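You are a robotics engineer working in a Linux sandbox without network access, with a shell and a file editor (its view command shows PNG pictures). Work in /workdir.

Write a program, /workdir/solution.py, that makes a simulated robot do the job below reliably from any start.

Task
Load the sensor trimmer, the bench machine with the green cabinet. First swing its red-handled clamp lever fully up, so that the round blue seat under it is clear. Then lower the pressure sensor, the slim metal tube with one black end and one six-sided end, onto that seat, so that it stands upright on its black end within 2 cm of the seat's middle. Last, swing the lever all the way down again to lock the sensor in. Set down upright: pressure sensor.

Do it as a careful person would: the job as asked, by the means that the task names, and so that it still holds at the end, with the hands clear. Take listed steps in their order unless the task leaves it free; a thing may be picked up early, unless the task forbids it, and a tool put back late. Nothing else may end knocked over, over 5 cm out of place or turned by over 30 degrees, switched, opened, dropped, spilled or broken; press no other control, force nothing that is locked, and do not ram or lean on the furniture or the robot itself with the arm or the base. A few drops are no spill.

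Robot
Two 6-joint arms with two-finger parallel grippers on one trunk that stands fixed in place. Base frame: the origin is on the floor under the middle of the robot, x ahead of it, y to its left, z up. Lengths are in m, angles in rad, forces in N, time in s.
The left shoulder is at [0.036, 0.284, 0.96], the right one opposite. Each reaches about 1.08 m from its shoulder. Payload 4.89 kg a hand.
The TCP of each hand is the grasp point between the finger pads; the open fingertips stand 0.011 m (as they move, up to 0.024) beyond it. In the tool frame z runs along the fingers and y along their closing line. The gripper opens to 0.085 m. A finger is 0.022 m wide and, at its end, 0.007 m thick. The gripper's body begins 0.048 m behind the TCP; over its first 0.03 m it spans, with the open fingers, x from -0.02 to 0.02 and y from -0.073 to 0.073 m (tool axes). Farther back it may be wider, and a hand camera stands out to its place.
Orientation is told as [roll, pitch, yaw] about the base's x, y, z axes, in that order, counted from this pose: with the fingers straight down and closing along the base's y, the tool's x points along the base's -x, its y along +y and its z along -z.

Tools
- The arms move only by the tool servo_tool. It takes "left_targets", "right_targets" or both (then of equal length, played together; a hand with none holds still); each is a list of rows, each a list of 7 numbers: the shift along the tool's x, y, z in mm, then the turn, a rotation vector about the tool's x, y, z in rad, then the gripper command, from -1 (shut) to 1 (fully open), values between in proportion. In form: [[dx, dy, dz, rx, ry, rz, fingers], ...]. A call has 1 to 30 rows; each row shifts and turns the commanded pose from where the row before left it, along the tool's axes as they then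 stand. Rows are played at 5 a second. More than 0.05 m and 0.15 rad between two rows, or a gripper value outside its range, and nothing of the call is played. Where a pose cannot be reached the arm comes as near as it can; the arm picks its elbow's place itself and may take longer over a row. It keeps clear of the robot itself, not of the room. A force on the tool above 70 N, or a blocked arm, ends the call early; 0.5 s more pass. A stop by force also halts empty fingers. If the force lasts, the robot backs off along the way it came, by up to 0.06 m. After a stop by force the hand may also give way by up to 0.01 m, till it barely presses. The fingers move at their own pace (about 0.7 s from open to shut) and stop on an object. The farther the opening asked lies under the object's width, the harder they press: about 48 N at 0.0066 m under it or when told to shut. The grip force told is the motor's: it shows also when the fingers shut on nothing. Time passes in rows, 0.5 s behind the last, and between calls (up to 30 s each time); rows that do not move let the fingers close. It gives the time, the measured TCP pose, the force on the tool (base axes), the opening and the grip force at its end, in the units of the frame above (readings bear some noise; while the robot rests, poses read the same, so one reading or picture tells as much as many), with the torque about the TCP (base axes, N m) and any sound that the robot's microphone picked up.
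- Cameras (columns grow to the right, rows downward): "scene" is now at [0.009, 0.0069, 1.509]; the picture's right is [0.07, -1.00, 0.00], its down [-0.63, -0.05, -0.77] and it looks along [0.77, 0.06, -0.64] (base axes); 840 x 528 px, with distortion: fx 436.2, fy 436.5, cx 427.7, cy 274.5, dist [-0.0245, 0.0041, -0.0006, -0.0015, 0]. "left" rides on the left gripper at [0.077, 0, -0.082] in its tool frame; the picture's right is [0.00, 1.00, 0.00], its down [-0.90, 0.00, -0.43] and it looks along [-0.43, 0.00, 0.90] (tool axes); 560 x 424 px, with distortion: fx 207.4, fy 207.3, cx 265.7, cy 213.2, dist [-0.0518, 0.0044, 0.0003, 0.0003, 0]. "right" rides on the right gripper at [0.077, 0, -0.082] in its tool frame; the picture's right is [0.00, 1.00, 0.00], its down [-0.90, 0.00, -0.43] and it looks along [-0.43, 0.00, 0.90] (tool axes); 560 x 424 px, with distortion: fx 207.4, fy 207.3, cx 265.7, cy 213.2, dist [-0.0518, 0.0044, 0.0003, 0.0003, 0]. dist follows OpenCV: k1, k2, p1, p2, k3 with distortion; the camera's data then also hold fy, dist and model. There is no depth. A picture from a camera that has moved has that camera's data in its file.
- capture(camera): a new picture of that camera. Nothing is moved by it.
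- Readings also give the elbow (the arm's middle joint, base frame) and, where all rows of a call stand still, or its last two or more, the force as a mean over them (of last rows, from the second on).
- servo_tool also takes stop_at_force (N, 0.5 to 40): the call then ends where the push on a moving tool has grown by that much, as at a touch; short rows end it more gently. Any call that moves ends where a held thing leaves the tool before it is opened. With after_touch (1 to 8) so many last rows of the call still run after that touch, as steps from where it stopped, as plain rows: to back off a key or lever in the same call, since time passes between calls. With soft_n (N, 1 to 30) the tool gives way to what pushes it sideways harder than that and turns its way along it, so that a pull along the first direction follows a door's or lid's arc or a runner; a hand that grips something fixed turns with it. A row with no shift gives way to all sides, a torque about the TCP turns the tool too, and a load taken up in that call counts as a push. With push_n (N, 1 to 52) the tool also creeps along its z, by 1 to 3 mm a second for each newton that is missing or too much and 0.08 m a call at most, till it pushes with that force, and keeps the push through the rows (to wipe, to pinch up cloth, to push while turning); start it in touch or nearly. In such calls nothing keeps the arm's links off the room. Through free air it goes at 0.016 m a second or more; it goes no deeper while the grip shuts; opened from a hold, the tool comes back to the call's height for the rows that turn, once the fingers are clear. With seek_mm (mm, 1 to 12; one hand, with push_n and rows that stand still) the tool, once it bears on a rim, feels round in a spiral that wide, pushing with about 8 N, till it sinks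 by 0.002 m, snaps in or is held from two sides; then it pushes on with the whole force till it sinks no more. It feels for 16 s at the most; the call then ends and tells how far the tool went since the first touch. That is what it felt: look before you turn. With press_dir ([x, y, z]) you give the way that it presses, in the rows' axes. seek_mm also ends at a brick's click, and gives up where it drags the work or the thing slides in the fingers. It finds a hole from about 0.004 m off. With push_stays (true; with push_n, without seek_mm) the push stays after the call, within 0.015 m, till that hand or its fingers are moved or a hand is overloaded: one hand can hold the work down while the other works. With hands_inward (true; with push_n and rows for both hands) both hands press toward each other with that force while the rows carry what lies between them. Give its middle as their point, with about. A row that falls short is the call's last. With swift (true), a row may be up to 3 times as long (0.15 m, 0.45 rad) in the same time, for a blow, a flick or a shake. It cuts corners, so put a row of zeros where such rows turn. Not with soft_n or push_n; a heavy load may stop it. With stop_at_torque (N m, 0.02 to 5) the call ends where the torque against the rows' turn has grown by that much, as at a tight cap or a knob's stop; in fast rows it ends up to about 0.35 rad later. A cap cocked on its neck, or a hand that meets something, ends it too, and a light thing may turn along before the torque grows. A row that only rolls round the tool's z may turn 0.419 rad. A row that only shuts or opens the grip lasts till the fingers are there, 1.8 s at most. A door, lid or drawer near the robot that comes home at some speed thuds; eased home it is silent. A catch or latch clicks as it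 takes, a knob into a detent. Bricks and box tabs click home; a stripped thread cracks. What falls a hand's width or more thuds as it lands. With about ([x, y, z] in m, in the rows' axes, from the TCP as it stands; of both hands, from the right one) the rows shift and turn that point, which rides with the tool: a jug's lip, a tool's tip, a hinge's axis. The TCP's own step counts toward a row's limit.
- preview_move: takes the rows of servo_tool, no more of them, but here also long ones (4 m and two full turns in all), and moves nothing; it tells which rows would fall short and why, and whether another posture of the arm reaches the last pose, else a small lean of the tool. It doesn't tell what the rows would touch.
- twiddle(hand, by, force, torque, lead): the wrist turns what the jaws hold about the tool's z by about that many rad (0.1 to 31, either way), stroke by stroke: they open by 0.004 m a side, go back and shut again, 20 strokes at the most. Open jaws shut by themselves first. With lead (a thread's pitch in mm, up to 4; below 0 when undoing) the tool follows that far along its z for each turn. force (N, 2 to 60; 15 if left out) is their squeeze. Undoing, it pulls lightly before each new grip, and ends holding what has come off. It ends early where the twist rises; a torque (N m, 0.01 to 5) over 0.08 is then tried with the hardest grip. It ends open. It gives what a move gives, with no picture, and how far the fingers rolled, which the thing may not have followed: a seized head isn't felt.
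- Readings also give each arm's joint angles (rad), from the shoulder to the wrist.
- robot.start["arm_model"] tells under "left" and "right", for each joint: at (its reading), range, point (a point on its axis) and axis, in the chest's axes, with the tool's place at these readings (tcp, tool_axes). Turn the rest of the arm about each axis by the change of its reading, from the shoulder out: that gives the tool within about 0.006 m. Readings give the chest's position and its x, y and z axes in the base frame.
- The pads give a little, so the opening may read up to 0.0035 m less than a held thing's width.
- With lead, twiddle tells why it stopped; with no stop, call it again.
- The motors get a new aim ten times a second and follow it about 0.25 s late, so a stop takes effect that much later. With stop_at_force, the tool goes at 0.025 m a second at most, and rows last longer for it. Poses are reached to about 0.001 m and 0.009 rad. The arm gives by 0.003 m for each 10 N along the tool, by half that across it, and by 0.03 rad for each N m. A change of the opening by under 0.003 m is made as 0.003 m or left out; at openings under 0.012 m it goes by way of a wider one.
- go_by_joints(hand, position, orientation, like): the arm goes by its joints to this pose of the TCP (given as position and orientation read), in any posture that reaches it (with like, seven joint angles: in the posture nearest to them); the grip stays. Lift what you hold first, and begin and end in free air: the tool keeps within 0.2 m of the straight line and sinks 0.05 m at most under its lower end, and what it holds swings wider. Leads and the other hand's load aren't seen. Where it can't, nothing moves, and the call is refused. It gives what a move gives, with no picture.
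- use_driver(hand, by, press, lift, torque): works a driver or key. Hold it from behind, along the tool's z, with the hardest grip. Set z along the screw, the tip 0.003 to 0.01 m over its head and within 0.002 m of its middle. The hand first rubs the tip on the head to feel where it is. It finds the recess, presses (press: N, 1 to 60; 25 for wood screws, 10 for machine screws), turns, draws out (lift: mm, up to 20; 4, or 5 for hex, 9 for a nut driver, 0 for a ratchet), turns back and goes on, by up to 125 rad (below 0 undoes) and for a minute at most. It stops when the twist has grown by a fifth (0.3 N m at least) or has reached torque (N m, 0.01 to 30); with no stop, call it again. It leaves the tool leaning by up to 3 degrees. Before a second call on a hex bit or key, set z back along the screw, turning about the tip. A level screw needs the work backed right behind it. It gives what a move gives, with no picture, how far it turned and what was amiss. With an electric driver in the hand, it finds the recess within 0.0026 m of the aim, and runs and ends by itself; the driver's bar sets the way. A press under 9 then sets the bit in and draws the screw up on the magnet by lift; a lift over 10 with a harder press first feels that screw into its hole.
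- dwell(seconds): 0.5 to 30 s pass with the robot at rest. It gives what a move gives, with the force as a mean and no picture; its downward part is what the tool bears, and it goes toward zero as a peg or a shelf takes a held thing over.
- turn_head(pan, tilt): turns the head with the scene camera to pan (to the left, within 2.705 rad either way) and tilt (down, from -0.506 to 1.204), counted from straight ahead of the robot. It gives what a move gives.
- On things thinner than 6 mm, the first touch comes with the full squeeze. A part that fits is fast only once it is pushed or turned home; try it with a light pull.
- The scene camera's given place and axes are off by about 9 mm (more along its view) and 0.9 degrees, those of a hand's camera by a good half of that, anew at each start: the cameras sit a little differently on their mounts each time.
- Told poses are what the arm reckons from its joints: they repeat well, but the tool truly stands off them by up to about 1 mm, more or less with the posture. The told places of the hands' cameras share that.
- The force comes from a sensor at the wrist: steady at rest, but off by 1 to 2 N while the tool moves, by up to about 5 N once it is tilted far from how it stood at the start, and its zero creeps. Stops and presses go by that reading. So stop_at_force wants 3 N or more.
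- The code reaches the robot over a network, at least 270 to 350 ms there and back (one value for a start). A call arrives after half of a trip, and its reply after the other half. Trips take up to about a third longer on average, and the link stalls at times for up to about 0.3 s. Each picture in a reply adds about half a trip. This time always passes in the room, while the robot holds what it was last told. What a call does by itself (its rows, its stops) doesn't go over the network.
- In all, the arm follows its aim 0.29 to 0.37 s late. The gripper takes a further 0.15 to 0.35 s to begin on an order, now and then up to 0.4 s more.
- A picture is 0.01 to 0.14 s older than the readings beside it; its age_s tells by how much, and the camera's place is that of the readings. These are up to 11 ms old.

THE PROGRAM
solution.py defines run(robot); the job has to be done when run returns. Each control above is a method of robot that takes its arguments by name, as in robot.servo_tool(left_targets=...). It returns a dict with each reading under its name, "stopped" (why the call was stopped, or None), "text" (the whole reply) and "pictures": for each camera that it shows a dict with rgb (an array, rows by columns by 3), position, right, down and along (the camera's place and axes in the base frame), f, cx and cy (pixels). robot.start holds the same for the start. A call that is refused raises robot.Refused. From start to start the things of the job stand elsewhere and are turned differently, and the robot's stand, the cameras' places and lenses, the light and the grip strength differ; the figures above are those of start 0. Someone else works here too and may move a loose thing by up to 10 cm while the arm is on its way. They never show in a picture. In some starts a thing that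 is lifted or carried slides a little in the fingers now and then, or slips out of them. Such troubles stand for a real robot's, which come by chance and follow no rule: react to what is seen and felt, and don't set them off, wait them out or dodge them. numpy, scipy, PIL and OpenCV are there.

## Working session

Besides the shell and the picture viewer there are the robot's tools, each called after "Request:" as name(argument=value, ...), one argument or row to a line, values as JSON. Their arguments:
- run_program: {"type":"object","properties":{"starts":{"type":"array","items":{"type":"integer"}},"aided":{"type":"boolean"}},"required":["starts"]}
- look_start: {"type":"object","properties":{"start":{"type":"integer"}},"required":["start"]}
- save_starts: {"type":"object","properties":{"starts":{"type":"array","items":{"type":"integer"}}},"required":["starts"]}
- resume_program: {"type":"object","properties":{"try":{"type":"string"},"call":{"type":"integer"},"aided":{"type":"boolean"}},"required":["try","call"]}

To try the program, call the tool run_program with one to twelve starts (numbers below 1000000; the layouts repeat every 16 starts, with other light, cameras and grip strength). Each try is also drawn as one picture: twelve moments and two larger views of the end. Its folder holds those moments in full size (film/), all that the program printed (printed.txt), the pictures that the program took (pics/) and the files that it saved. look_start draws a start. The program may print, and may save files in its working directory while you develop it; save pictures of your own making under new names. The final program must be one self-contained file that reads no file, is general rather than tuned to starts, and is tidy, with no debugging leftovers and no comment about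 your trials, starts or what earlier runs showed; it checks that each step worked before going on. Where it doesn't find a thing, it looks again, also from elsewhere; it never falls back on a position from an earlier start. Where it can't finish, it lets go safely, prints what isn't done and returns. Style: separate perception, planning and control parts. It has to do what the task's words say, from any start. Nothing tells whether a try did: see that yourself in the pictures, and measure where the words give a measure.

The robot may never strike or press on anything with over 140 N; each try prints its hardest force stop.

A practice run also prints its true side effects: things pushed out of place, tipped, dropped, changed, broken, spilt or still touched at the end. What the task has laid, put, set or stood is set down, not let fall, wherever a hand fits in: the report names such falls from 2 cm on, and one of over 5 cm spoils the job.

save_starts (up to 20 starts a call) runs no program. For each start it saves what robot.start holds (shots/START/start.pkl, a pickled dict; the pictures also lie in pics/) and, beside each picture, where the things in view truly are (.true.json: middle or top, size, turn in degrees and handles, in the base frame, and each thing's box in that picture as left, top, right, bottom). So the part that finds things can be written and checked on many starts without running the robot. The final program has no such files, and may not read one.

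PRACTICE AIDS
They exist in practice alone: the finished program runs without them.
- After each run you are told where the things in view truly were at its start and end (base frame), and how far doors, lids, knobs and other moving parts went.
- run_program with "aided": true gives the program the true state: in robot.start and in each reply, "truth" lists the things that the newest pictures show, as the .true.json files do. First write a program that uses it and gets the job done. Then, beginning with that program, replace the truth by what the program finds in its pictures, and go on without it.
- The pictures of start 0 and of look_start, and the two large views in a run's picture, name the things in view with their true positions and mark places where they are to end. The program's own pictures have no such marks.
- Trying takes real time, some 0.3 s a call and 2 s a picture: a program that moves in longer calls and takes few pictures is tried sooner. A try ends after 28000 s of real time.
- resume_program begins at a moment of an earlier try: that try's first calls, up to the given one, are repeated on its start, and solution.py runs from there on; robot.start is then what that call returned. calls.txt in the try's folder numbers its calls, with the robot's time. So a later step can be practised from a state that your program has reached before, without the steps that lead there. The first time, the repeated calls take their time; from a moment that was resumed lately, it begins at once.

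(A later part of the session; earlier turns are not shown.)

View /workdir/pics/z.png

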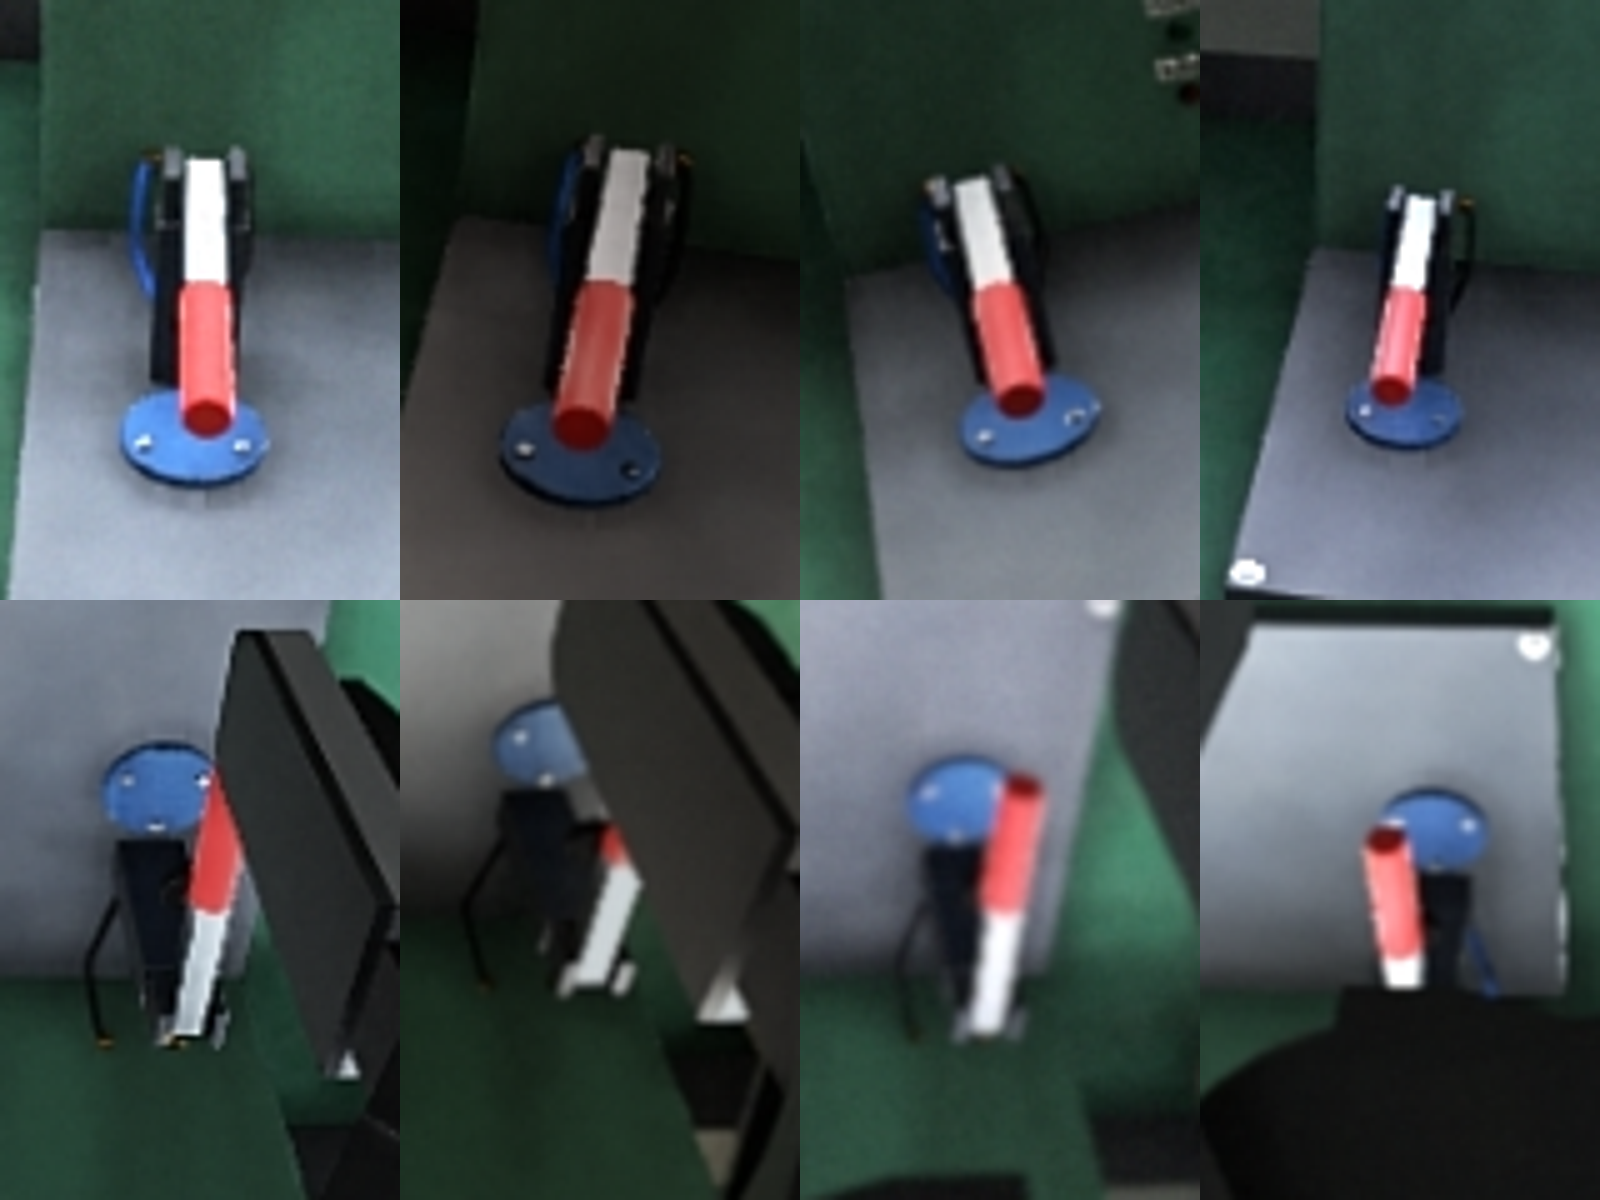

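```bash
mkdir -p /workdir/dev; cd /workdir/dev; cat > base.py <<'EOF'
import numpy as np, cv2, pickle
from scipy.spatial.transform import Rotation as Rot
R0=np.diag([-1.,1,-1])
def tool_R(lean,yaw=0,roll=0):
    return Rot.from_euler('z',yaw,degrees=True).as_matrix()@Rot.from_euler('y',-lean,degrees=True).as_matrix()@R0@Rot.from_euler('z',roll,degrees=True).as_matrix()
class Bot:
    def __init__(s,robot):
        s.r=robot; s.last=robot.start; s.g={'left':1.,'right':1.}; s.n=0
    def pose(s,h):
        return np.array(s.last[h+'_position']),Rot.from_euler('xyz',s.last[h+'_orientation']).as_matrix()@R0
    def rows(s,h,poses,g=None,step=0.04,turn=0.12):
        p,R=s.pose(h); out=[]
        if g is not None: s.g[h]=g
        for q,Q in poses:
            rv=Rot.from_matrix(R.T@Q).as_rotvec()
            n=max(1,int(np.ceil(max(np.linalg.norm(q-p)/step,np.linalg.norm(rv)/turn))))
            d=(q-p)/n; dR=Rot.from_rotvec(rv/n).as_matrix()
            for i in range(n):
                out.append([*map(float,R.T@d*1000),*map(float,rv/n),float(s.g[h])]); R=R@dR
            p=q
        return out
    def go(s,h,poses,g=None,step=0.04,turn=0.12,**kw):
        rows=s.rows(h,poses,g,step,turn)
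        for i in range(0,len(rows),30):
            s.last=s.r.servo_tool(**{h+'_targets':rows[i:i+30]},**kw)
            if s.last['stopped']: break
        p,R=s.pose(h)
        print(h,'at',p,'err',np.round((p-poses[-1][0])*1000,1),round(np.degrees(Rot.from_matrix(R.T@poses[-1][1]).magnitude()),2),'F',s.last[h+'_wrist_force'],'T',s.last[h+'_torque'],'gap',s.last[h+'_finger_gap'],s.last[h+'_grasp_force'],s.last['stopped'],list(s.last['pictures']))
        return s.last
    def grip(s,h,g):
        s.g[h]=g
        s.last=s.r.servo_tool(**{h+'_targets':[[0,0,0,0,0,0,g]]})
        print('grip',s.last[h+'_finger_gap'],s.last[h+'_grasp_force'],s.last[h+'_wrist_force'],s.last['stopped'])
        return s.last
def truth(rep,name):
    T=rep['truth']
    if isinstance(T,dict): T=T.get('things',T)
    for t in T:
        if t['name']==name: return t
EOF
cat > arm.py <<'EOF'
import numpy as np, pickle
from scipy.spatial.transform import Rotation as Rot
from base import tool_R
d=pickle.load(open('/workdir/shots/0/start.pkl','rb'))
M=d['arm_model']
def fk(h,q):
    m=M[h];R=np.eye(3);t=np.array([0,0,0.96]);P=[];A=[]
    for i in range(7):
        a=np.array(m['axis'][i]);p=np.array(m['point'][i])
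        P.append(R@p+t);A.append(R@a)
        Ri=Rot.from_rotvec(a*(q[i]-m['at'][i])).as_matrix()
        t=t+R@(p-Ri@p);R=R@Ri
    return R@m['tcp']+t,R@np.array(m['tool_axes']).T,np.array(P),np.array(A)
def ik(h,p,R,q=None):
    q=np.array(M[h]['at'] if q is None else q,float);rg=np.array(M[h]['range'])
    for it in range(200):
        x,X,P,A=fk(h,q)
        e=np.r_[p-x,0.3*Rot.from_matrix(R@X.T).as_rotvec()]
        if np.linalg.norm(e)<1e-4:break
        J=np.vstack([np.cross(A,x-P).T,0.3*A.T])
        dq=J.T@np.linalg.solve(J@J.T+1e-4*np.eye(6),e)
        q=np.clip(q+dq*min(1,0.15/np.abs(dq).max()),rg[:,0],rg[:,1])
    return q,np.linalg.norm(e)
if __name__=='__main__':
  for h,ys in (('right',(-0.034,0.066)),('left',(-0.034,0.066))):
    for y in ys:
        for nm,p in (('seat',[0.89,y,0.92]),('down',[0.81,y,0.951]),('up',[0.95,y,1.095])):
            print(h,y,nm,end=': ')
            for lean in (0,10,20,30,40,50,60,70,80):
                q,e=ik(h,np.array(p),tool_R(lean))
                print(lean,'%.2f'%q[3] if e<1e-3 else '----',end=' | ')
            print()
EOF
python3 arm.py
cat base.py > ../solution.py; cat >> ../solution.py <<'EOF'
def run(robot):
    b=Bot(robot)
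    N=np.array(truth(robot.start,'sensor trimmer nest')['top']); S=np.array(truth(robot.start,'pressure sensor')['centre'])
    def view(h,cam,lean,yaw):
        R=tool_R(lean,yaw); return b.go(h,[(np.array(cam)-R@[0.077,0,-0.082],R)])
    r=view('right',N+[-0.2,0,0.3],0,0); print(r['text']); print(r.keys())
    view('right',N+[-0.22,0,0.2],20,0)
    view('right',N+[-0.17,-0.17,0.2],25,45)
    view('right',N+[-0.08,-0.24,0.13],45,70)
    view('right',N+[-0.2,-0.3,0.35],0,0)
    view('left',S+[-0.1,0,0.25],0,0)
    view('left',S+[-0.13,0,0.13],15,0)
    view('left',S+[-0.15,0,0.06],35,0)
    r=robot.capture(camera='left'); print(r['text'], r.keys())
EOF
```

```text
right -0.034 seat: 0 ---- | 10 0.52 | 20 0.80 | 30 0.99 | 40 1.12 | 50 1.20 | 60 1.24 | 70 1.23 | 80 1.17 | 
right -0.034 down: 0 0.69 | 10 0.94 | 20 1.13 | 30 1.28 | 40 1.39 | 50 1.47 | 60 1.50 | 70 1.50 | 80 1.45 | 
right -0.034 up: 0 ---- | 10 ---- | 20 ---- | 30 ---- | 40 0.57 | 50 0.77 | 60 0.89 | 70 0.93 | 80 0.93 | 
right 0.066 seat: 0 ---- | 10 ---- | 20 0.39 | 30 0.68 | 40 0.84 | 50 0.94 | 60 0.98 | 70 0.96 | 80 0.87 | 
right 0.066 down: 0 ---- | 10 0.61 | 20 0.86 | 30 1.03 | 40 1.15 | 50 1.23 | 60 1.27 | 70 1.25 | 80 1.20 | 
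right 0.066 up: 0 ---- | 10 ---- | 20 ---- | 30 ---- | 40 ---- | 50 0.31 | 60 0.51 | 70 0.58 | 80 0.55 | 
left -0.034 seat: 0 ---- | 10 ---- | 20 0.56 | 30 0.80 | 40 0.95 | 50 1.04 | 60 1.07 | 70 1.05 | 80 0.98 | 
left -0.034 down: 0 0.40 | 10 0.74 | 20 0.96 | 30 1.12 | 40 1.24 | 50 1.31 | 60 1.35 | 70 1.34 | 80 1.29 | 
left -0.034 up: 0 ---- | 10 ---- | 20 ---- | 30 ---- | 40 0.10 | 50 0.51 | 60 0.66 | 70 0.72 | 80 0.70 | 
left 0.066 seat: 0 ---- | 10 0.63 | 20 0.89 | 30 1.07 | 40 1.19 | 50 1.27 | 60 1.30 | 70 1.30 | 80 1.24 | 
left 0.066 down: 0 0.78 | 10 1.02 | 20 1.20 | 30 1.34 | 40 1.45 | 50 1.53 | 60 1.56 | 70 1.56 | 80 1.52 | 
left 0.066 up: 0 ---- | 10 ---- | 20 ---- | 30 0.35 | 40 0.68 | 50 0.86 | 60 0.97 | 70 1.01 | 80 1.01 | 
```

Request:
run_program(
  starts=[0],
  aided=true,
)

```text
start 0: the program ran to its end; ended at 19 s after 9 calls; force stops 0; side effects: none; picture: runs/002_start0/film.png
truly, at the start (base frame, m): sensor trimmer clamp lever middle [0.816, -0.034, 0.947], turned to -0.0 degrees (shut 0.0, open 88.0); pressure sensor middle [0.583, 0.172, 0.853], turned -113.0 degrees; sensor trimmer nest top [0.84, -0.034, 0.85], turned 0.0 degrees; motor capacitor middle [0.552, 0.38, 0.86], turned -90.0 degrees; capacitor meter start button middle [0.73, 0.245, 0.849], slid to -0.0 (shut 0.0, open 0.005); capacitor meter discharge button middle [0.73, 0.31, 0.849], slid to -0.0 (shut 0.0, open 0.005); motor capacitor middle [0.552, 0.45, 0.86], turned -90.0 degrees
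truly, at the end (base frame, m): sensor trimmer clamp lever middle [0.816, -0.034, 0.947], turned to -0.0 degrees (shut 0.0, open 88.0); pressure sensor middle [0.583, 0.172, 0.853], turned -113.0 degrees; sensor trimmer nest top [0.84, -0.034, 0.85], turned 0.0 degrees; capacitor meter start button middle [0.73, 0.245, 0.849], slid to -0.0 (shut 0.0, open 0.005); motor capacitor middle [0.552, 0.38, 0.86], turned -90.0 degrees; capacitor meter discharge button middle [0.73, 0.31, 0.849], slid to -0.0 (shut 0.0, open 0.005); sensor trimmer start button middle [0.73, -0.275, 0.849], slid to -0.0 (shut 0.0, open 0.005); motor capacitor middle [0.552, 0.45, 0.86], turned -90.0 degrees; sensor trimmer trim switch middle [0.85, -0.26, 0.856], turned to 0.0 degrees (shut 0.0, open 90.0); sensor trimmer power switch middle [1.016, -0.265, 0.941], turned to -0.0 degrees (shut 0.0, open 90.0); tray for passed parts middle [0.69, -0.57, 0.845], turned -90.0 degrees; reject tray middle [0.97, -0.57, 0.845], turned -90.0 degrees
truly, parts that move: sensor trimmer clamp lever turns from 0 (shut) to 88 (open) degrees: -0 at the start, -0 to -0 on the way, -0 at the end; capacitor meter start button slides from 0 (shut) to 5 (open) mm: -0 at the start, -0 to -0 on the way, -0 at the end; capacitor meter discharge button slides from 0 (shut) to 5 (open) mm: -0 at the start, -0 to -0 on the way, -0 at the end; sensor trimmer start button slides from 0 (shut) to 5 (open) mm: -0 at the start, -0 to -0 on the way, -0 at the end; sensor trimmer trim switch turns from 0 (shut) to 90 (open) degrees: 0 at the start, 0 to 0 on the way, 0 at the end; sensor trimmer power switch turns from 0 (shut) to 90 (open) degrees: -0 at the start, -0 to -0 on the way, -0 at the end; capacitor meter power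 switch turns from 0 (shut) to 90 (open) degrees: -0 at the start, -0 to -0 on the way, -0 at the end
right at [ 0.7166 -0.0337  1.0679] err [-0.4  0.3 -0.1] 0.16 F [0.9, -0.1, 0.6] T [0.01, 0.12, -0.01] gap 0.0851 0.0 None []
clock: 2.9
left_position: [0.5226, 0.2031, 1.2024]
left_orientation: [0.0, 0.0, 0.0]
left_wrist_force: [0.0, 0.1, -0.3]
left_torque: [-0.01, 0.01, 0.01]
left_finger_gap: 0.0851
left_grasp_force: 0.1
left_joint angles: [0.173, 0.012, 0.0, 1.405, 1.419, 1.571, 0.173]
left_elbow: [0.0641, 0.4118, 1.385]
right_position: [0.7166, -0.0337, 1.0679]
right_orientation: [-0.002, 0.002, 0.0]
right_wrist_force: [0.9, -0.1, 0.6]
right_torque: [0.01, 0.12, -0.01]
right_finger_gap: 0.0851
right_grasp_force: 0.0
right_joint angles: [0.354, 0.654, 0.0, 0.883, 1.534, 1.571, 0.354]
right_elbow: [0.2999, -0.323, 1.297]
right joints allow a turn about the tool's z of: [2.618, -3.316]
chest position: [-0.0001, 0.0001, 0.96]
chest axes: [[1.0, 0.0001, -0.0001], [-0.0001, 1.0, -0.0001], [0.0001, 0.0001, 1.0]]
head pan, tilt: [0.072, 0.689]
dict_keys(['stopped', 'text', 'clock', 'left_position', 'left_orientation', 'left_wrist_force', 'left_torque', 'left_finger_gap', 'left_grasp_force', 'left_joint angles', 'left_elbow', 'right_position', 'right_orientation', 'right_wrist_force', 'right_torque', 'right_finger_gap', 'right_grasp_force', 'right_joint angles', 'right_elbow', "right joints allow a turn about the tool's z of", 'chest position', 'chest axes', 'head pan, tilt', 'truth', 'pictures'])
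right at [ 0.7205 -0.0345  0.9995] err [ 0.1 -0.5  0.2] 0.42 F [0.3, 0.0, 0.1] T [-0.01, 0.06, 0.01] gap 0.0851 0.1 None []
right at [ 0.7438 -0.13    1.0083] err [-0.1  0.1  0.1] 0.49 F [0.4, 0.5, 0.3] T [-0.09, 0.1, -0.03] gap 0.0851 0.1 None []
right at [ 0.7987 -0.1682  0.9769] err [0.2 0.2 0.4] 0.25 F [-0.2, 1.2, -1.1] T [-0.03, 0.02, -0.09] gap 0.0851 0.1 None []
right at [ 0.718  -0.3352  1.1174] err [ 1.  -1.2 -0.6] 0.31 F [0.5, -0.1, 0.0] T [-0.01, 0.09, 0.0] gap 0.0851 0.1 None []
left at [0.56   0.1722 1.021 ] err [0.  0.2 0. ] 0.11 F [-0.5, 0.2, -0.4] T [-0.02, -0.07, 0.02] gap 0.0851 0.0 None []
left at [0.549  0.1721 0.924 ] err [0.4 0.1 0.3] 0.12 F [0.3, 0.3, -0.5] T [0.0, 0.04, 0.03] gap 0.0851 0.0 None []
left at [0.5428 0.1718 0.8898] err [-0.3 -0.2 -0.2] 0.23 F [0.3, 0.5, -0.7] T [-0.02, 0.01, 0.02] gap 0.0851 0.0 None []
taken dict_keys(['stopped', 'text', 'taken', 'truth', 'pictures'])
```

```bash
cd /workdir/dev; cat base.py > ../solution.py; cat >> ../solution.py <<'EOF'
def run(robot):
    b=Bot(robot)
    N=np.array(truth(robot.start,'sensor trimmer nest')['top']); S=np.array(truth(robot.start,'pressure sensor')['centre'])
    def view(h,cam,lean,yaw):
        R=tool_R(lean,yaw); b.go(h,[(np.array(cam)-R@[0.077,0,-0.082],R)]); robot.capture(camera=h)
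    view('right',N+[-0.2,0,0.3],0,0)
    view('right',N+[-0.22,0,0.2],20,0)
    view('right',N+[-0.17,-0.17,0.2],25,45)
    view('right',N+[-0.08,-0.24,0.13],45,70)
    view('right',N+[-0.2,-0.3,0.35],0,0)
    view('left',S+[-0.1,0,0.25],0,0)
    view('left',S+[-0.13,0,0.13],15,0)
    view('left',S+[-0.15,0,0.06],35,0)
EOF
cat > mont.py <<'EOF'
import sys
from PIL import Image, ImageDraw
def mont(files,out,cols=3,scale=1.0,crop=None):
    ims=[Image.open(f).convert('RGB') for f in files]
    if crop: ims=[i.crop(crop) for i in ims]
    ims=[i.resize((int(i.width*scale),int(i.height*scale)),Image.BICUBIC) for i in ims]
    w=max(i.width for i in ims);h=max(i.height for i in ims)
    M=Image.new('RGB',(w*cols,h*((len(ims)+cols-1)//cols)))
    for k,i in enumerate(ims):
        ImageDraw.Draw(i).text((3,3),'/'.join(files[k].split('/')[-3::2]),fill=(255,255,0))
        M.paste(i,((k%cols)*w,(k//cols)*h))
    M.save(out)
if __name__=='__main__':
    mont(sys.argv[3:],'/workdir/pics/z.png',int(sys.argv[1]),float(sys.argv[2]))
EOF
```

```text
(no output)
```

Request:
run_program(
  starts=[0],
  aided=true,
)

```text
start 0: the program ran to its end; ended at 22 s after 16 calls; force stops 0; side effects: none; picture: runs/003_start0/film.png
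truly, at the start (base frame, m): sensor trimmer clamp lever middle [0.816, -0.034, 0.947], turned to -0.0 degrees (shut 0.0, open 88.0); pressure sensor middle [0.583, 0.172, 0.853], turned -113.0 degrees; sensor trimmer nest top [0.84, -0.034, 0.85], turned 0.0 degrees; motor capacitor middle [0.552, 0.38, 0.86], turned -90.0 degrees; capacitor meter start button middle [0.73, 0.245, 0.849], slid to -0.0 (shut 0.0, open 0.005); capacitor meter discharge button middle [0.73, 0.31, 0.849], slid to -0.0 (shut 0.0, open 0.005); motor capacitor middle [0.552, 0.45, 0.86], turned -90.0 degrees
truly, at the end (base frame, m): sensor trimmer clamp lever middle [0.816, -0.034, 0.947], turned to -0.0 degrees (shut 0.0, open 88.0); pressure sensor middle [0.583, 0.172, 0.853], turned -113.0 degrees; sensor trimmer nest top [0.84, -0.034, 0.85], turned 0.0 degrees; capacitor meter start button middle [0.73, 0.245, 0.849], slid to -0.0 (shut 0.0, open 0.005); motor capacitor middle [0.552, 0.38, 0.86], turned -90.0 degrees; sensor trimmer start button middle [0.73, -0.275, 0.849], slid to -0.0 (shut 0.0, open 0.005); motor capacitor middle [0.552, 0.45, 0.86], turned -90.0 degrees; sensor trimmer trim switch middle [0.85, -0.26, 0.856], turned to 0.0 degrees (shut 0.0, open 90.0); sensor trimmer power switch middle [1.016, -0.265, 0.941], turned to -0.0 degrees (shut 0.0, open 90.0); tray for passed parts middle [0.69, -0.57, 0.845], turned -90.0 degrees; reject tray middle [0.97, -0.57, 0.845], turned -90.0 degrees
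truly, parts that move: sensor trimmer clamp lever turns from 0 (shut) to 88 (open) degrees: -0 at the start, -0 to -0 on the way, -0 at the end; capacitor meter start button slides from 0 (shut) to 5 (open) mm: -0 at the start, -0 to -0 on the way, -0 at the end; capacitor meter discharge button slides from 0 (shut) to 5 (open) mm: -0 at the start, -0 to -0 on the way, -0 at the end; sensor trimmer start button slides from 0 (shut) to 5 (open) mm: -0 at the start, -0 to -0 on the way, -0 at the end; sensor trimmer trim switch turns from 0 (shut) to 90 (open) degrees: 0 at the start, 0 to 0 on the way, 0 at the end; sensor trimmer power switch turns from 0 (shut) to 90 (open) degrees: -0 at the start, -0 to -0 on the way, -0 at the end; capacitor meter power switch turns from 0 (shut) to 90 (open) degrees: -0 at the start, -0 to -0 on the way, -0 at the end
right at [ 0.7166 -0.0337  1.0679] err [-0.4  0.3 -0.1] 0.16 F [0.9, -0.1, 0.6] T [0.01, 0.12, -0.01] gap 0.0851 0.0 None []
right at [ 0.7209 -0.0343  0.9989] err [ 0.5 -0.3 -0.4] 0.16 F [0.7, 0.3, 0.2] T [-0.06, 0.13, -0.03] gap 0.0851 0.0 None []
right at [ 0.7429 -0.1302  1.0088] err [-1.  -0.1  0.6] 0.48 F [0.4, 0.4, -0.3] T [-0.06, 0.08, -0.04] gap 0.0851 0.1 None []
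right at [ 0.7992 -0.1692  0.9766] err [ 0.7 -0.8  0.1] 0.62 F [-0.4, 1.1, -1.1] T [-0.03, -0.02, -0.12] gap 0.0851 0.1 None []
right at [ 0.7162 -0.3344  1.1169] err [-0.8 -0.4 -1.1] 0.32 F [0.4, -0.2, 0.8] T [0.02, 0.06, -0.02] gap 0.0851 0.2 None []
left at [0.56   0.1722 1.0213] err [0.  0.2 0.3] 0.11 F [-0.4, 0.2, 0.3] T [-0.01, -0.07, -0.01] gap 0.0851 0.0 None []
left at [0.5484 0.1713 0.9234] err [-0.2 -0.7 -0.3] 0.18 F [-0.3, 0.7, -0.5] T [-0.06, -0.05, -0.01] gap 0.0851 0.0 None []
left at [0.5435 0.1726 0.8899] err [ 0.4  0.6 -0.1] 0.28 F [0.2, 0.6, -0.4] T [-0.05, 0.01, -0.01] gap 0.0851 0.0 None []
```

```bash
cd /workdir; ls runs/003_start0 runs/003_start0/pics; python3 dev/mont.py 3 1 $(ls runs/003_start0/pics/*.png | grep -v 000_)
```

```text
runs/003_start0:
calls.txt
film
film.png
pics
printed.txt
solution.py

runs/003_start0/pics:
000_left.json
000_left.png
000_right.json
000_right.png
000_scene.json
000_scene.png
002_right.json
002_right.png
005_right.json
005_right.png
007_right.json
007_right.png
010_right.json
010_right.png
012_right.json
012_right.png
015_left.json
015_left.png
017_left.json
017_left.png
019_left.json
019_left.png
```

View /workdir/pics/z.png

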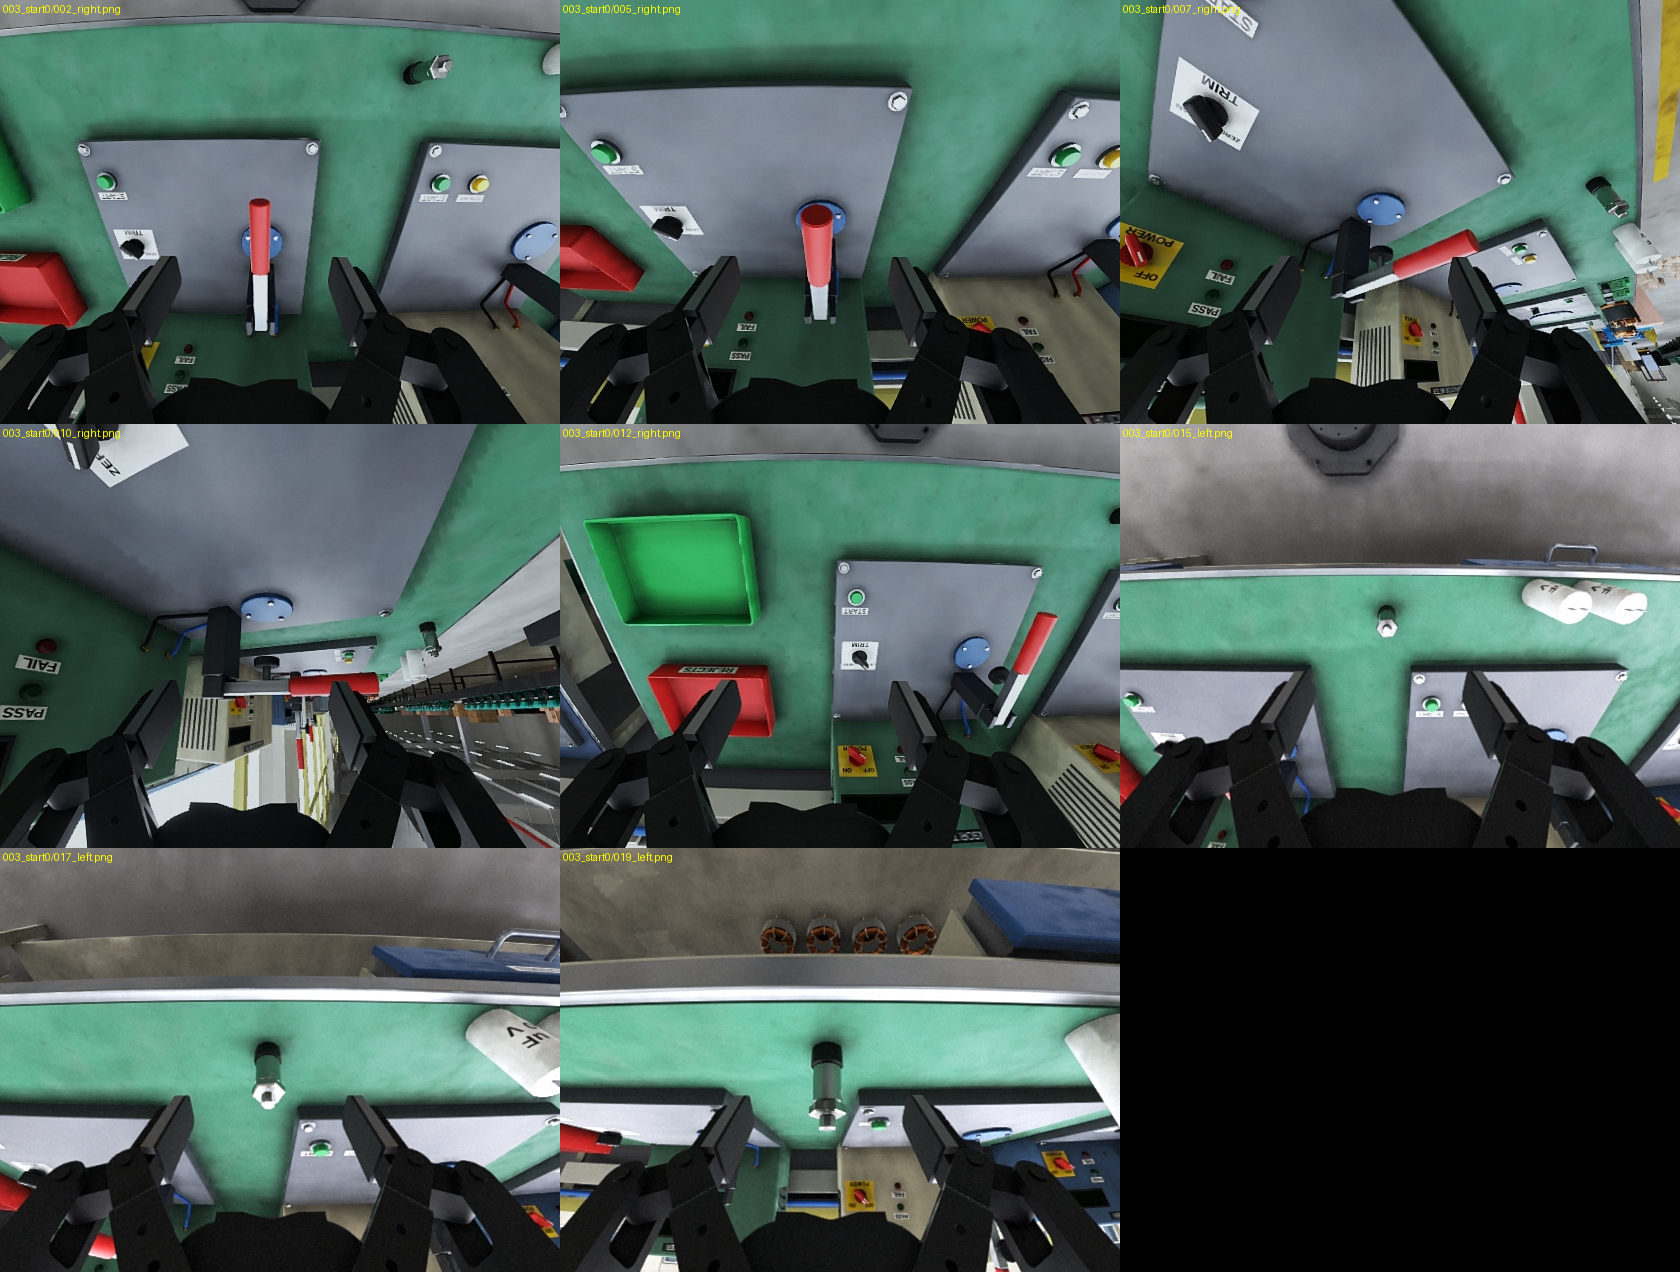

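```bash
cd /workdir/dev; cat > cam.py <<'EOF'
import json, numpy as np, cv2
from PIL import Image
def load(png):
    d=json.load(open(png[:-4]+'.json')); d={k:(np.array(v) if isinstance(v,list) else v) for k,v in d.items()}
    d['rgb']=np.array(Image.open(png).convert('RGB')); return d
def proj(c,P):
    P=np.asarray(P,float); R=np.array([c['right'],c['down'],c['along']]); q=(P-c['position'])@R.T
    x=q[...,0]/q[...,2];y=q[...,1]/q[...,2];k1,k2,p1,p2,k3=c['dist'];r=x*x+y*y;g=1+k1*r+k2*r*r
    return np.stack([c['f']*(x*g+2*p1*x*y+p2*(r+2*x*x))+c['cx'],c['fy']*(y*g+p1*(r+2*y*y)+2*p2*x*y)+c['cy']],-1)
def ortho(c,o,u,v,ur,vr,res):
    U,V=np.meshgrid(np.arange(*ur,res),np.arange(*vr,res)); P=np.array(o)+U[...,None]*np.array(u)+V[...,None]*np.array(v)
    m=proj(c,P).astype(np.float32); return cv2.remap(c['rgb'],m[...,0],m[...,1],cv2.INTER_CUBIC)
def grid(im,ur,vr,res,st):
    im=im.copy()
    for u in np.arange(np.ceil(ur[0]/st-1e-6)*st,ur[1],st):
        x=int(round((u-ur[0])/res)); im[::4,min(x,im.shape[1]-1)]=(255,255,0); cv2.putText(im,'%d'%round(u*1000),(x+1,10),0,0.33,(255,255,0))
    for v in np.arange(np.ceil(vr[0]/st-1e-6)*st,vr[1],st):
        y=int(round((v-vr[0])/res)); im[min(y,im.shape[0]-1),::4]=(255,255,0); cv2.putText(im,'%d'%round(v*1000),(1,y-1),0,0.33,(255,255,0))
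    return im
EOF
python3 -c "
from cam import *
N=np.array([0.84,-0.034,0.85]);S=np.array([0.583,0.172,0.82])
p='../runs/003_start0/pics/'
a=grid(ortho(load(p+'010_right.png'),N,[1,0,0],[0,0,-1],(-0.14,0.2),(-0.14,0.02),0.0003),(-0.14,0.2),(-0.14,0.02),0.0003,0.02)
b=grid(ortho(load(p+'019_left.png'),S,[0,1,0],[0,0,-1],(-0.03,0.03),(-0.075,0.015),0.00017),(-0.03,0.03),(-0.075,0.015),0.00017,0.01)
c=grid(ortho(load(p+'002_right.png'),N+[0,0,0.101],[1,0,0],[0,-1,0],(-0.14,0.1),(-0.04,0.04),0.0003),(-0.14,0.1),(-0.04,0.04),0.0003,0.02)
d=grid(ortho(load(p+'012_right.png'),N,[1,0,0],[0,-1,0],(-0.05,0.1),(-0.04,0.04),0.0003),(-0.05,0.1),(-0.04,0.04),0.0003,0.01)
e=grid(ortho(load(p+'012_right.png'),N-[0,0,0.007],[0,-1,0],[-1,0,0],(-0.2,0.7),(-0.22,0.4),0.001),(-0.2,0.7),(-0.22,0.4),0.001,0.05)
M=Image.new('RGB',(1500,1430));M.paste(Image.fromarray(a),(0,0));M.paste(Image.fromarray(b),(1140,0));M.paste(Image.fromarray(c),(0,540));M.paste(Image.fromarray(d),(820,540));M.paste(Image.fromarray(e),(0,810));M.save('../pics/z.png')
"
```

```text
(no output)
```

View /workdir/pics/z.png

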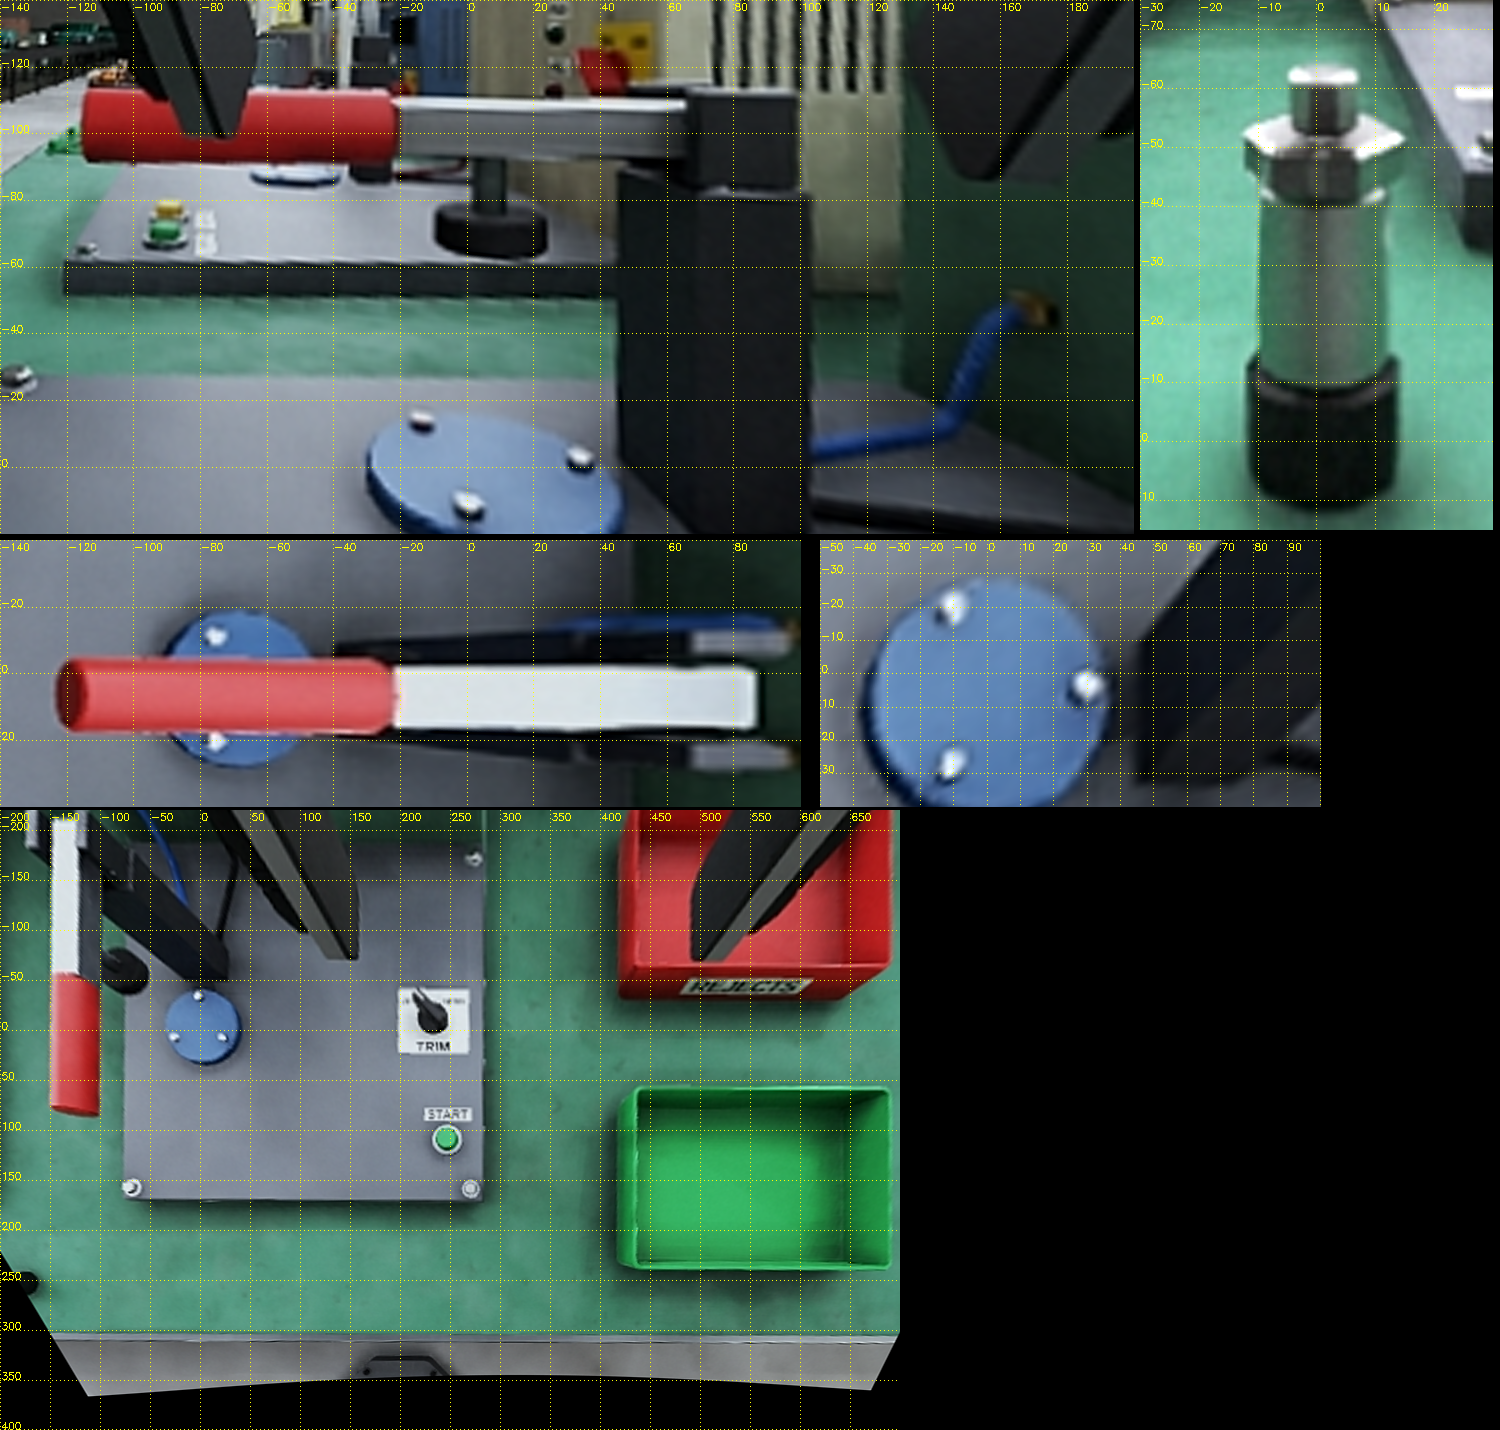

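```bash
cd /workdir/dev; cat base.py > ../solution.py; cat >> ../solution.py <<'EOF'
def run(robot):
    b=Bot(robot); h='right'
    L=truth(robot.start,'sensor trimmer clamp lever'); P=np.array(L['pivot'])
    H=lambda a,r=0.144: P+r*np.array([-np.cos(np.radians(a)),0,np.sin(np.radians(a))])
    R=tool_R(50)
    b.go(h,[(H(0)-R[:,2]*0.08,R)],g=0.3); robot.capture(camera=h)
    b.go(h,[(H(0),R)],step=0.015)
    b.grip(h,-1); robot.capture(camera=h)
    def now():
        t=truth(b.last,'sensor trimmer clamp lever'); print('   lever',t and t['now'], [l for l in b.last['text'].split('\n') if 'sound' in l or 'hear' in l])
    for a in range(0,44,11):
        b.go(h,[(H(x),R) for x in np.linspace(a,a+11,5)[1:]]); now()
    b.grip(h,0.3); now(); b.last=robot.dwell(seconds=2); now(); b.grip(h,-1); now()
    for a in range(44,88,11):
        b.go(h,[(H(x),R) for x in np.linspace(a,a+11,5)[1:]]); now()
    robot.capture(camera=h)
    b.go(h,[(H(x),R) for x in np.linspace(88,92,5)[1:]]); now()
    b.grip(h,0.3); now()
    b.go(h,[(H(88)-R[:,2]*0.08,R)]); robot.capture(camera=h); robot.capture(camera='scene'); now()
    b.go(h,[(H(88),R)],step=0.015); b.grip(h,-1)
    for a in range(88,0,-11):
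        b.go(h,[(H(x),R) for x in np.linspace(a,a-11,5)[1:]]); now()
    b.go(h,[(H(x),R) for x in np.linspace(0,-4,5)[1:]]); now()
    robot.capture(camera=h)
    b.grip(h,0.3); now()
    b.go(h,[(H(0)-R[:,2]*0.08,R)]); now()
EOF
```

```text
(no output)
```

Request:
run_program(
  starts=[0],
  aided=true,
)

```text
start 0: the program ran to its end; ended at 64 s after 36 calls; force stops 0; side effects: none; picture: runs/004_start0/film.png
truly, at the start (base frame, m): sensor trimmer clamp lever middle [0.816, -0.034, 0.947], turned to -0.0 degrees (shut 0.0, open 88.0); pressure sensor middle [0.583, 0.172, 0.853], turned -113.0 degrees; sensor trimmer nest top [0.84, -0.034, 0.85], turned 0.0 degrees; motor capacitor middle [0.552, 0.38, 0.86], turned -90.0 degrees; capacitor meter start button middle [0.73, 0.245, 0.849], slid to -0.0 (shut 0.0, open 0.005); capacitor meter discharge button middle [0.73, 0.31, 0.849], slid to -0.0 (shut 0.0, open 0.005); motor capacitor middle [0.552, 0.45, 0.86], turned -90.0 degrees
truly, at the end (base frame, m): sensor trimmer clamp lever middle [0.816, -0.034, 0.947], turned to -0.0 degrees (shut 0.0, open 88.0); pressure sensor middle [0.583, 0.172, 0.853], turned -113.0 degrees; sensor trimmer nest top [0.84, -0.034, 0.85], turned 0.0 degrees; sensor trimmer start button middle [0.73, -0.275, 0.849], slid to -0.0 (shut 0.0, open 0.005); sensor trimmer trim switch middle [0.85, -0.26, 0.856], turned to 0.0 degrees (shut 0.0, open 90.0); capacitor meter start button middle [0.73, 0.245, 0.849], slid to -0.0 (shut 0.0, open 0.005); capacitor meter discharge button middle [0.73, 0.31, 0.849], slid to -0.0 (shut 0.0, open 0.005); motor capacitor middle [0.552, 0.38, 0.86], turned -90.0 degrees; sensor trimmer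 power switch middle [1.016, -0.265, 0.941], turned to -0.0 degrees (shut 0.0, open 90.0); motor capacitor middle [0.552, 0.45, 0.86], turned -90.0 degrees; capacitor meter power switch middle [1.016, 0.255, 0.955], turned to -0.0 degrees (shut 0.0, open 90.0)
truly, parts that move: sensor trimmer clamp lever turns from 0 (shut) to 88 (open) degrees: -0 at the start, -0 to 88 on the way, -0 at the end; capacitor meter start button slides from 0 (shut) to 5 (open) mm: -0 at the start, -0 to -0 on the way, -0 at the end; capacitor meter discharge button slides from 0 (shut) to 5 (open) mm: -0 at the start, -0 to -0 on the way, -0 at the end; sensor trimmer start button slides from 0 (shut) to 5 (open) mm: -0 at the start, -0 to -0 on the way, -0 at the end; sensor trimmer trim switch turns from 0 (shut) to 90 (open) degrees: 0 at the start, 0 to 0 on the way, 0 at the end; sensor trimmer power switch turns from 0 (shut) to 90 (open) degrees: -0 at the start, -0 to -0 on the way, -0 at the end; capacitor meter power switch turns from 0 (shut) to 90 (open) degrees: -0 at the start, -0 to -0 on the way, -0 at the end
 0.23, -0.1] gap 0.0221 48.4 None []
   lever 54.1 []
right at [ 0.8448 -0.0337  1.0857] err [-0.6  0.3  3.1] 0.46 F [-8.3, -0.4, 6.1] T [-0.16, 0.2, -0.16] gap 0.0221 47.5 None []
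   lever 67.9 []
right at [ 0.8725 -0.034   1.0931] err [0.9 0.  1.8] 0.27 F [-6.4, 1.6, 9.9] T [-0.21, 0.19, -0.16] gap 0.0221 47.6 None []
   lever 80.9 []
right at [ 0.8887 -0.0338  1.0946] err [-10.3   0.2  -0.3] 0.91 F [-38.3, -6.1, 5.7] T [-0.15, 0.64, -0.24] gap 0.0221 47.7 None []
   lever 88.0 []
right at [ 0.9094 -0.0337  1.0935] err [ 0.4  0.3 -1.4] 0.55 F [-37.9, -5.8, 1.0] T [-0.13, 0.16, -0.1] gap 0.0215 46.6 None []
   lever 88.0 []
grip 0.0554 0.0 [0.2, 0.8, -0.9] None
   lever 88.0 []
right at [ 0.8496 -0.0348  1.1403] err [11.9 -0.8 -6. ] 0.74 F [0.4, 1.0, -0.9] T [-0.14, 0.0, -0.15] gap 0.0554 0.0 None []
   lever 88.0 []
right at [ 0.8987 -0.0331  1.095 ] err [-0.3  0.9  0.1] 0.24 F [0.6, 0.7, -0.1] T [-0.11, 0.1, -0.11] gap 0.0554 0.0 None []
grip 0.0215 47.6 [0.5, -2.4, -0.5] None
right at [ 0.8731 -0.034   1.0917] err [1.5 0.  0.4] 0.49 F [5.6, 0.0, 0.3] T [-0.02, -0.32, -0.07] gap 0.0215 47.9 None []
   lever 76.8 []
right at [ 0.848  -0.034   1.0831] err [2.6 0.  0.5] 1.97 F [13.9, 1.7, -1.1] T [-0.04, -1.36, -0.12] gap 0.0215 47.8 None []
   lever 65.6 []
right at [ 0.819  -0.034   1.0677] err [-2.4  0.  -1.3] 1.76 F [0.2, -16.3, 0.1] T [1.94, 0.22, 1.23] gap 0.0224 48.5 None []
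   lever 55.0 []
right at [ 0.8007 -0.034   1.0548] err [0.3 0.  3.8] 0.33 F [8.7, 0.0, -0.3] T [-0.29, -0.61, -0.16] gap 0.0221 47.8 None []
   lever 45.6 []
right at [ 0.7807 -0.0341  1.03  ] err [-2.5 -0.1  0.6] 0.33 F [3.9, -1.0, 2.0] T [-0.34, -0.37, -0.27] gap 0.0221 47.9 None []
   lever 31.2 []
right at [ 0.7692 -0.0339  1.0055] err [-1.3  0.1  0.6] 0.56 F [2.4, -1.6, 2.4] T [-0.12, -0.14, -0.14] gap 0.0221 48.0 None []
   lever 18.8 []
right at [ 0.7632 -0.0339  0.9779] err [ 0.6  0.1 -0.6] 0.35 F [3.6, 1.2, 0.7] T [-0.1, -0.22, -0.1] gap 0.0221 47.9 None []
   lever 5.9 []
right at [ 0.7622 -0.0341  0.9677] err [ 2.2 -0.1 16.7] 2.09 F [10.4, 0.8, 30.0] T [-0.19, -0.46, -0.14] gap 0.0221 48.0 None []
   lever 1.7 []
right at [ 0.7572 -0.0339  0.9455] err [-3.2  0.1  4.5] 0.64 F [6.1, -0.7, 39.5] T [-0.07, -0.1, -0.13] gap 0.0215 47.3 None []
   lever -0.0 ['heard: click']
grip 0.0554 0.0 [0.8, 0.5, -0.5] None
   lever -0.0 []
right at [ 0.699  -0.0333  0.9813] err [  0.3   0.7 -21.1] 1.99 F [0.9, 0.5, -0.7] T [-0.09, 0.08, -0.09] gap 0.0554 0.0 None []
   lever -0.0 []
```

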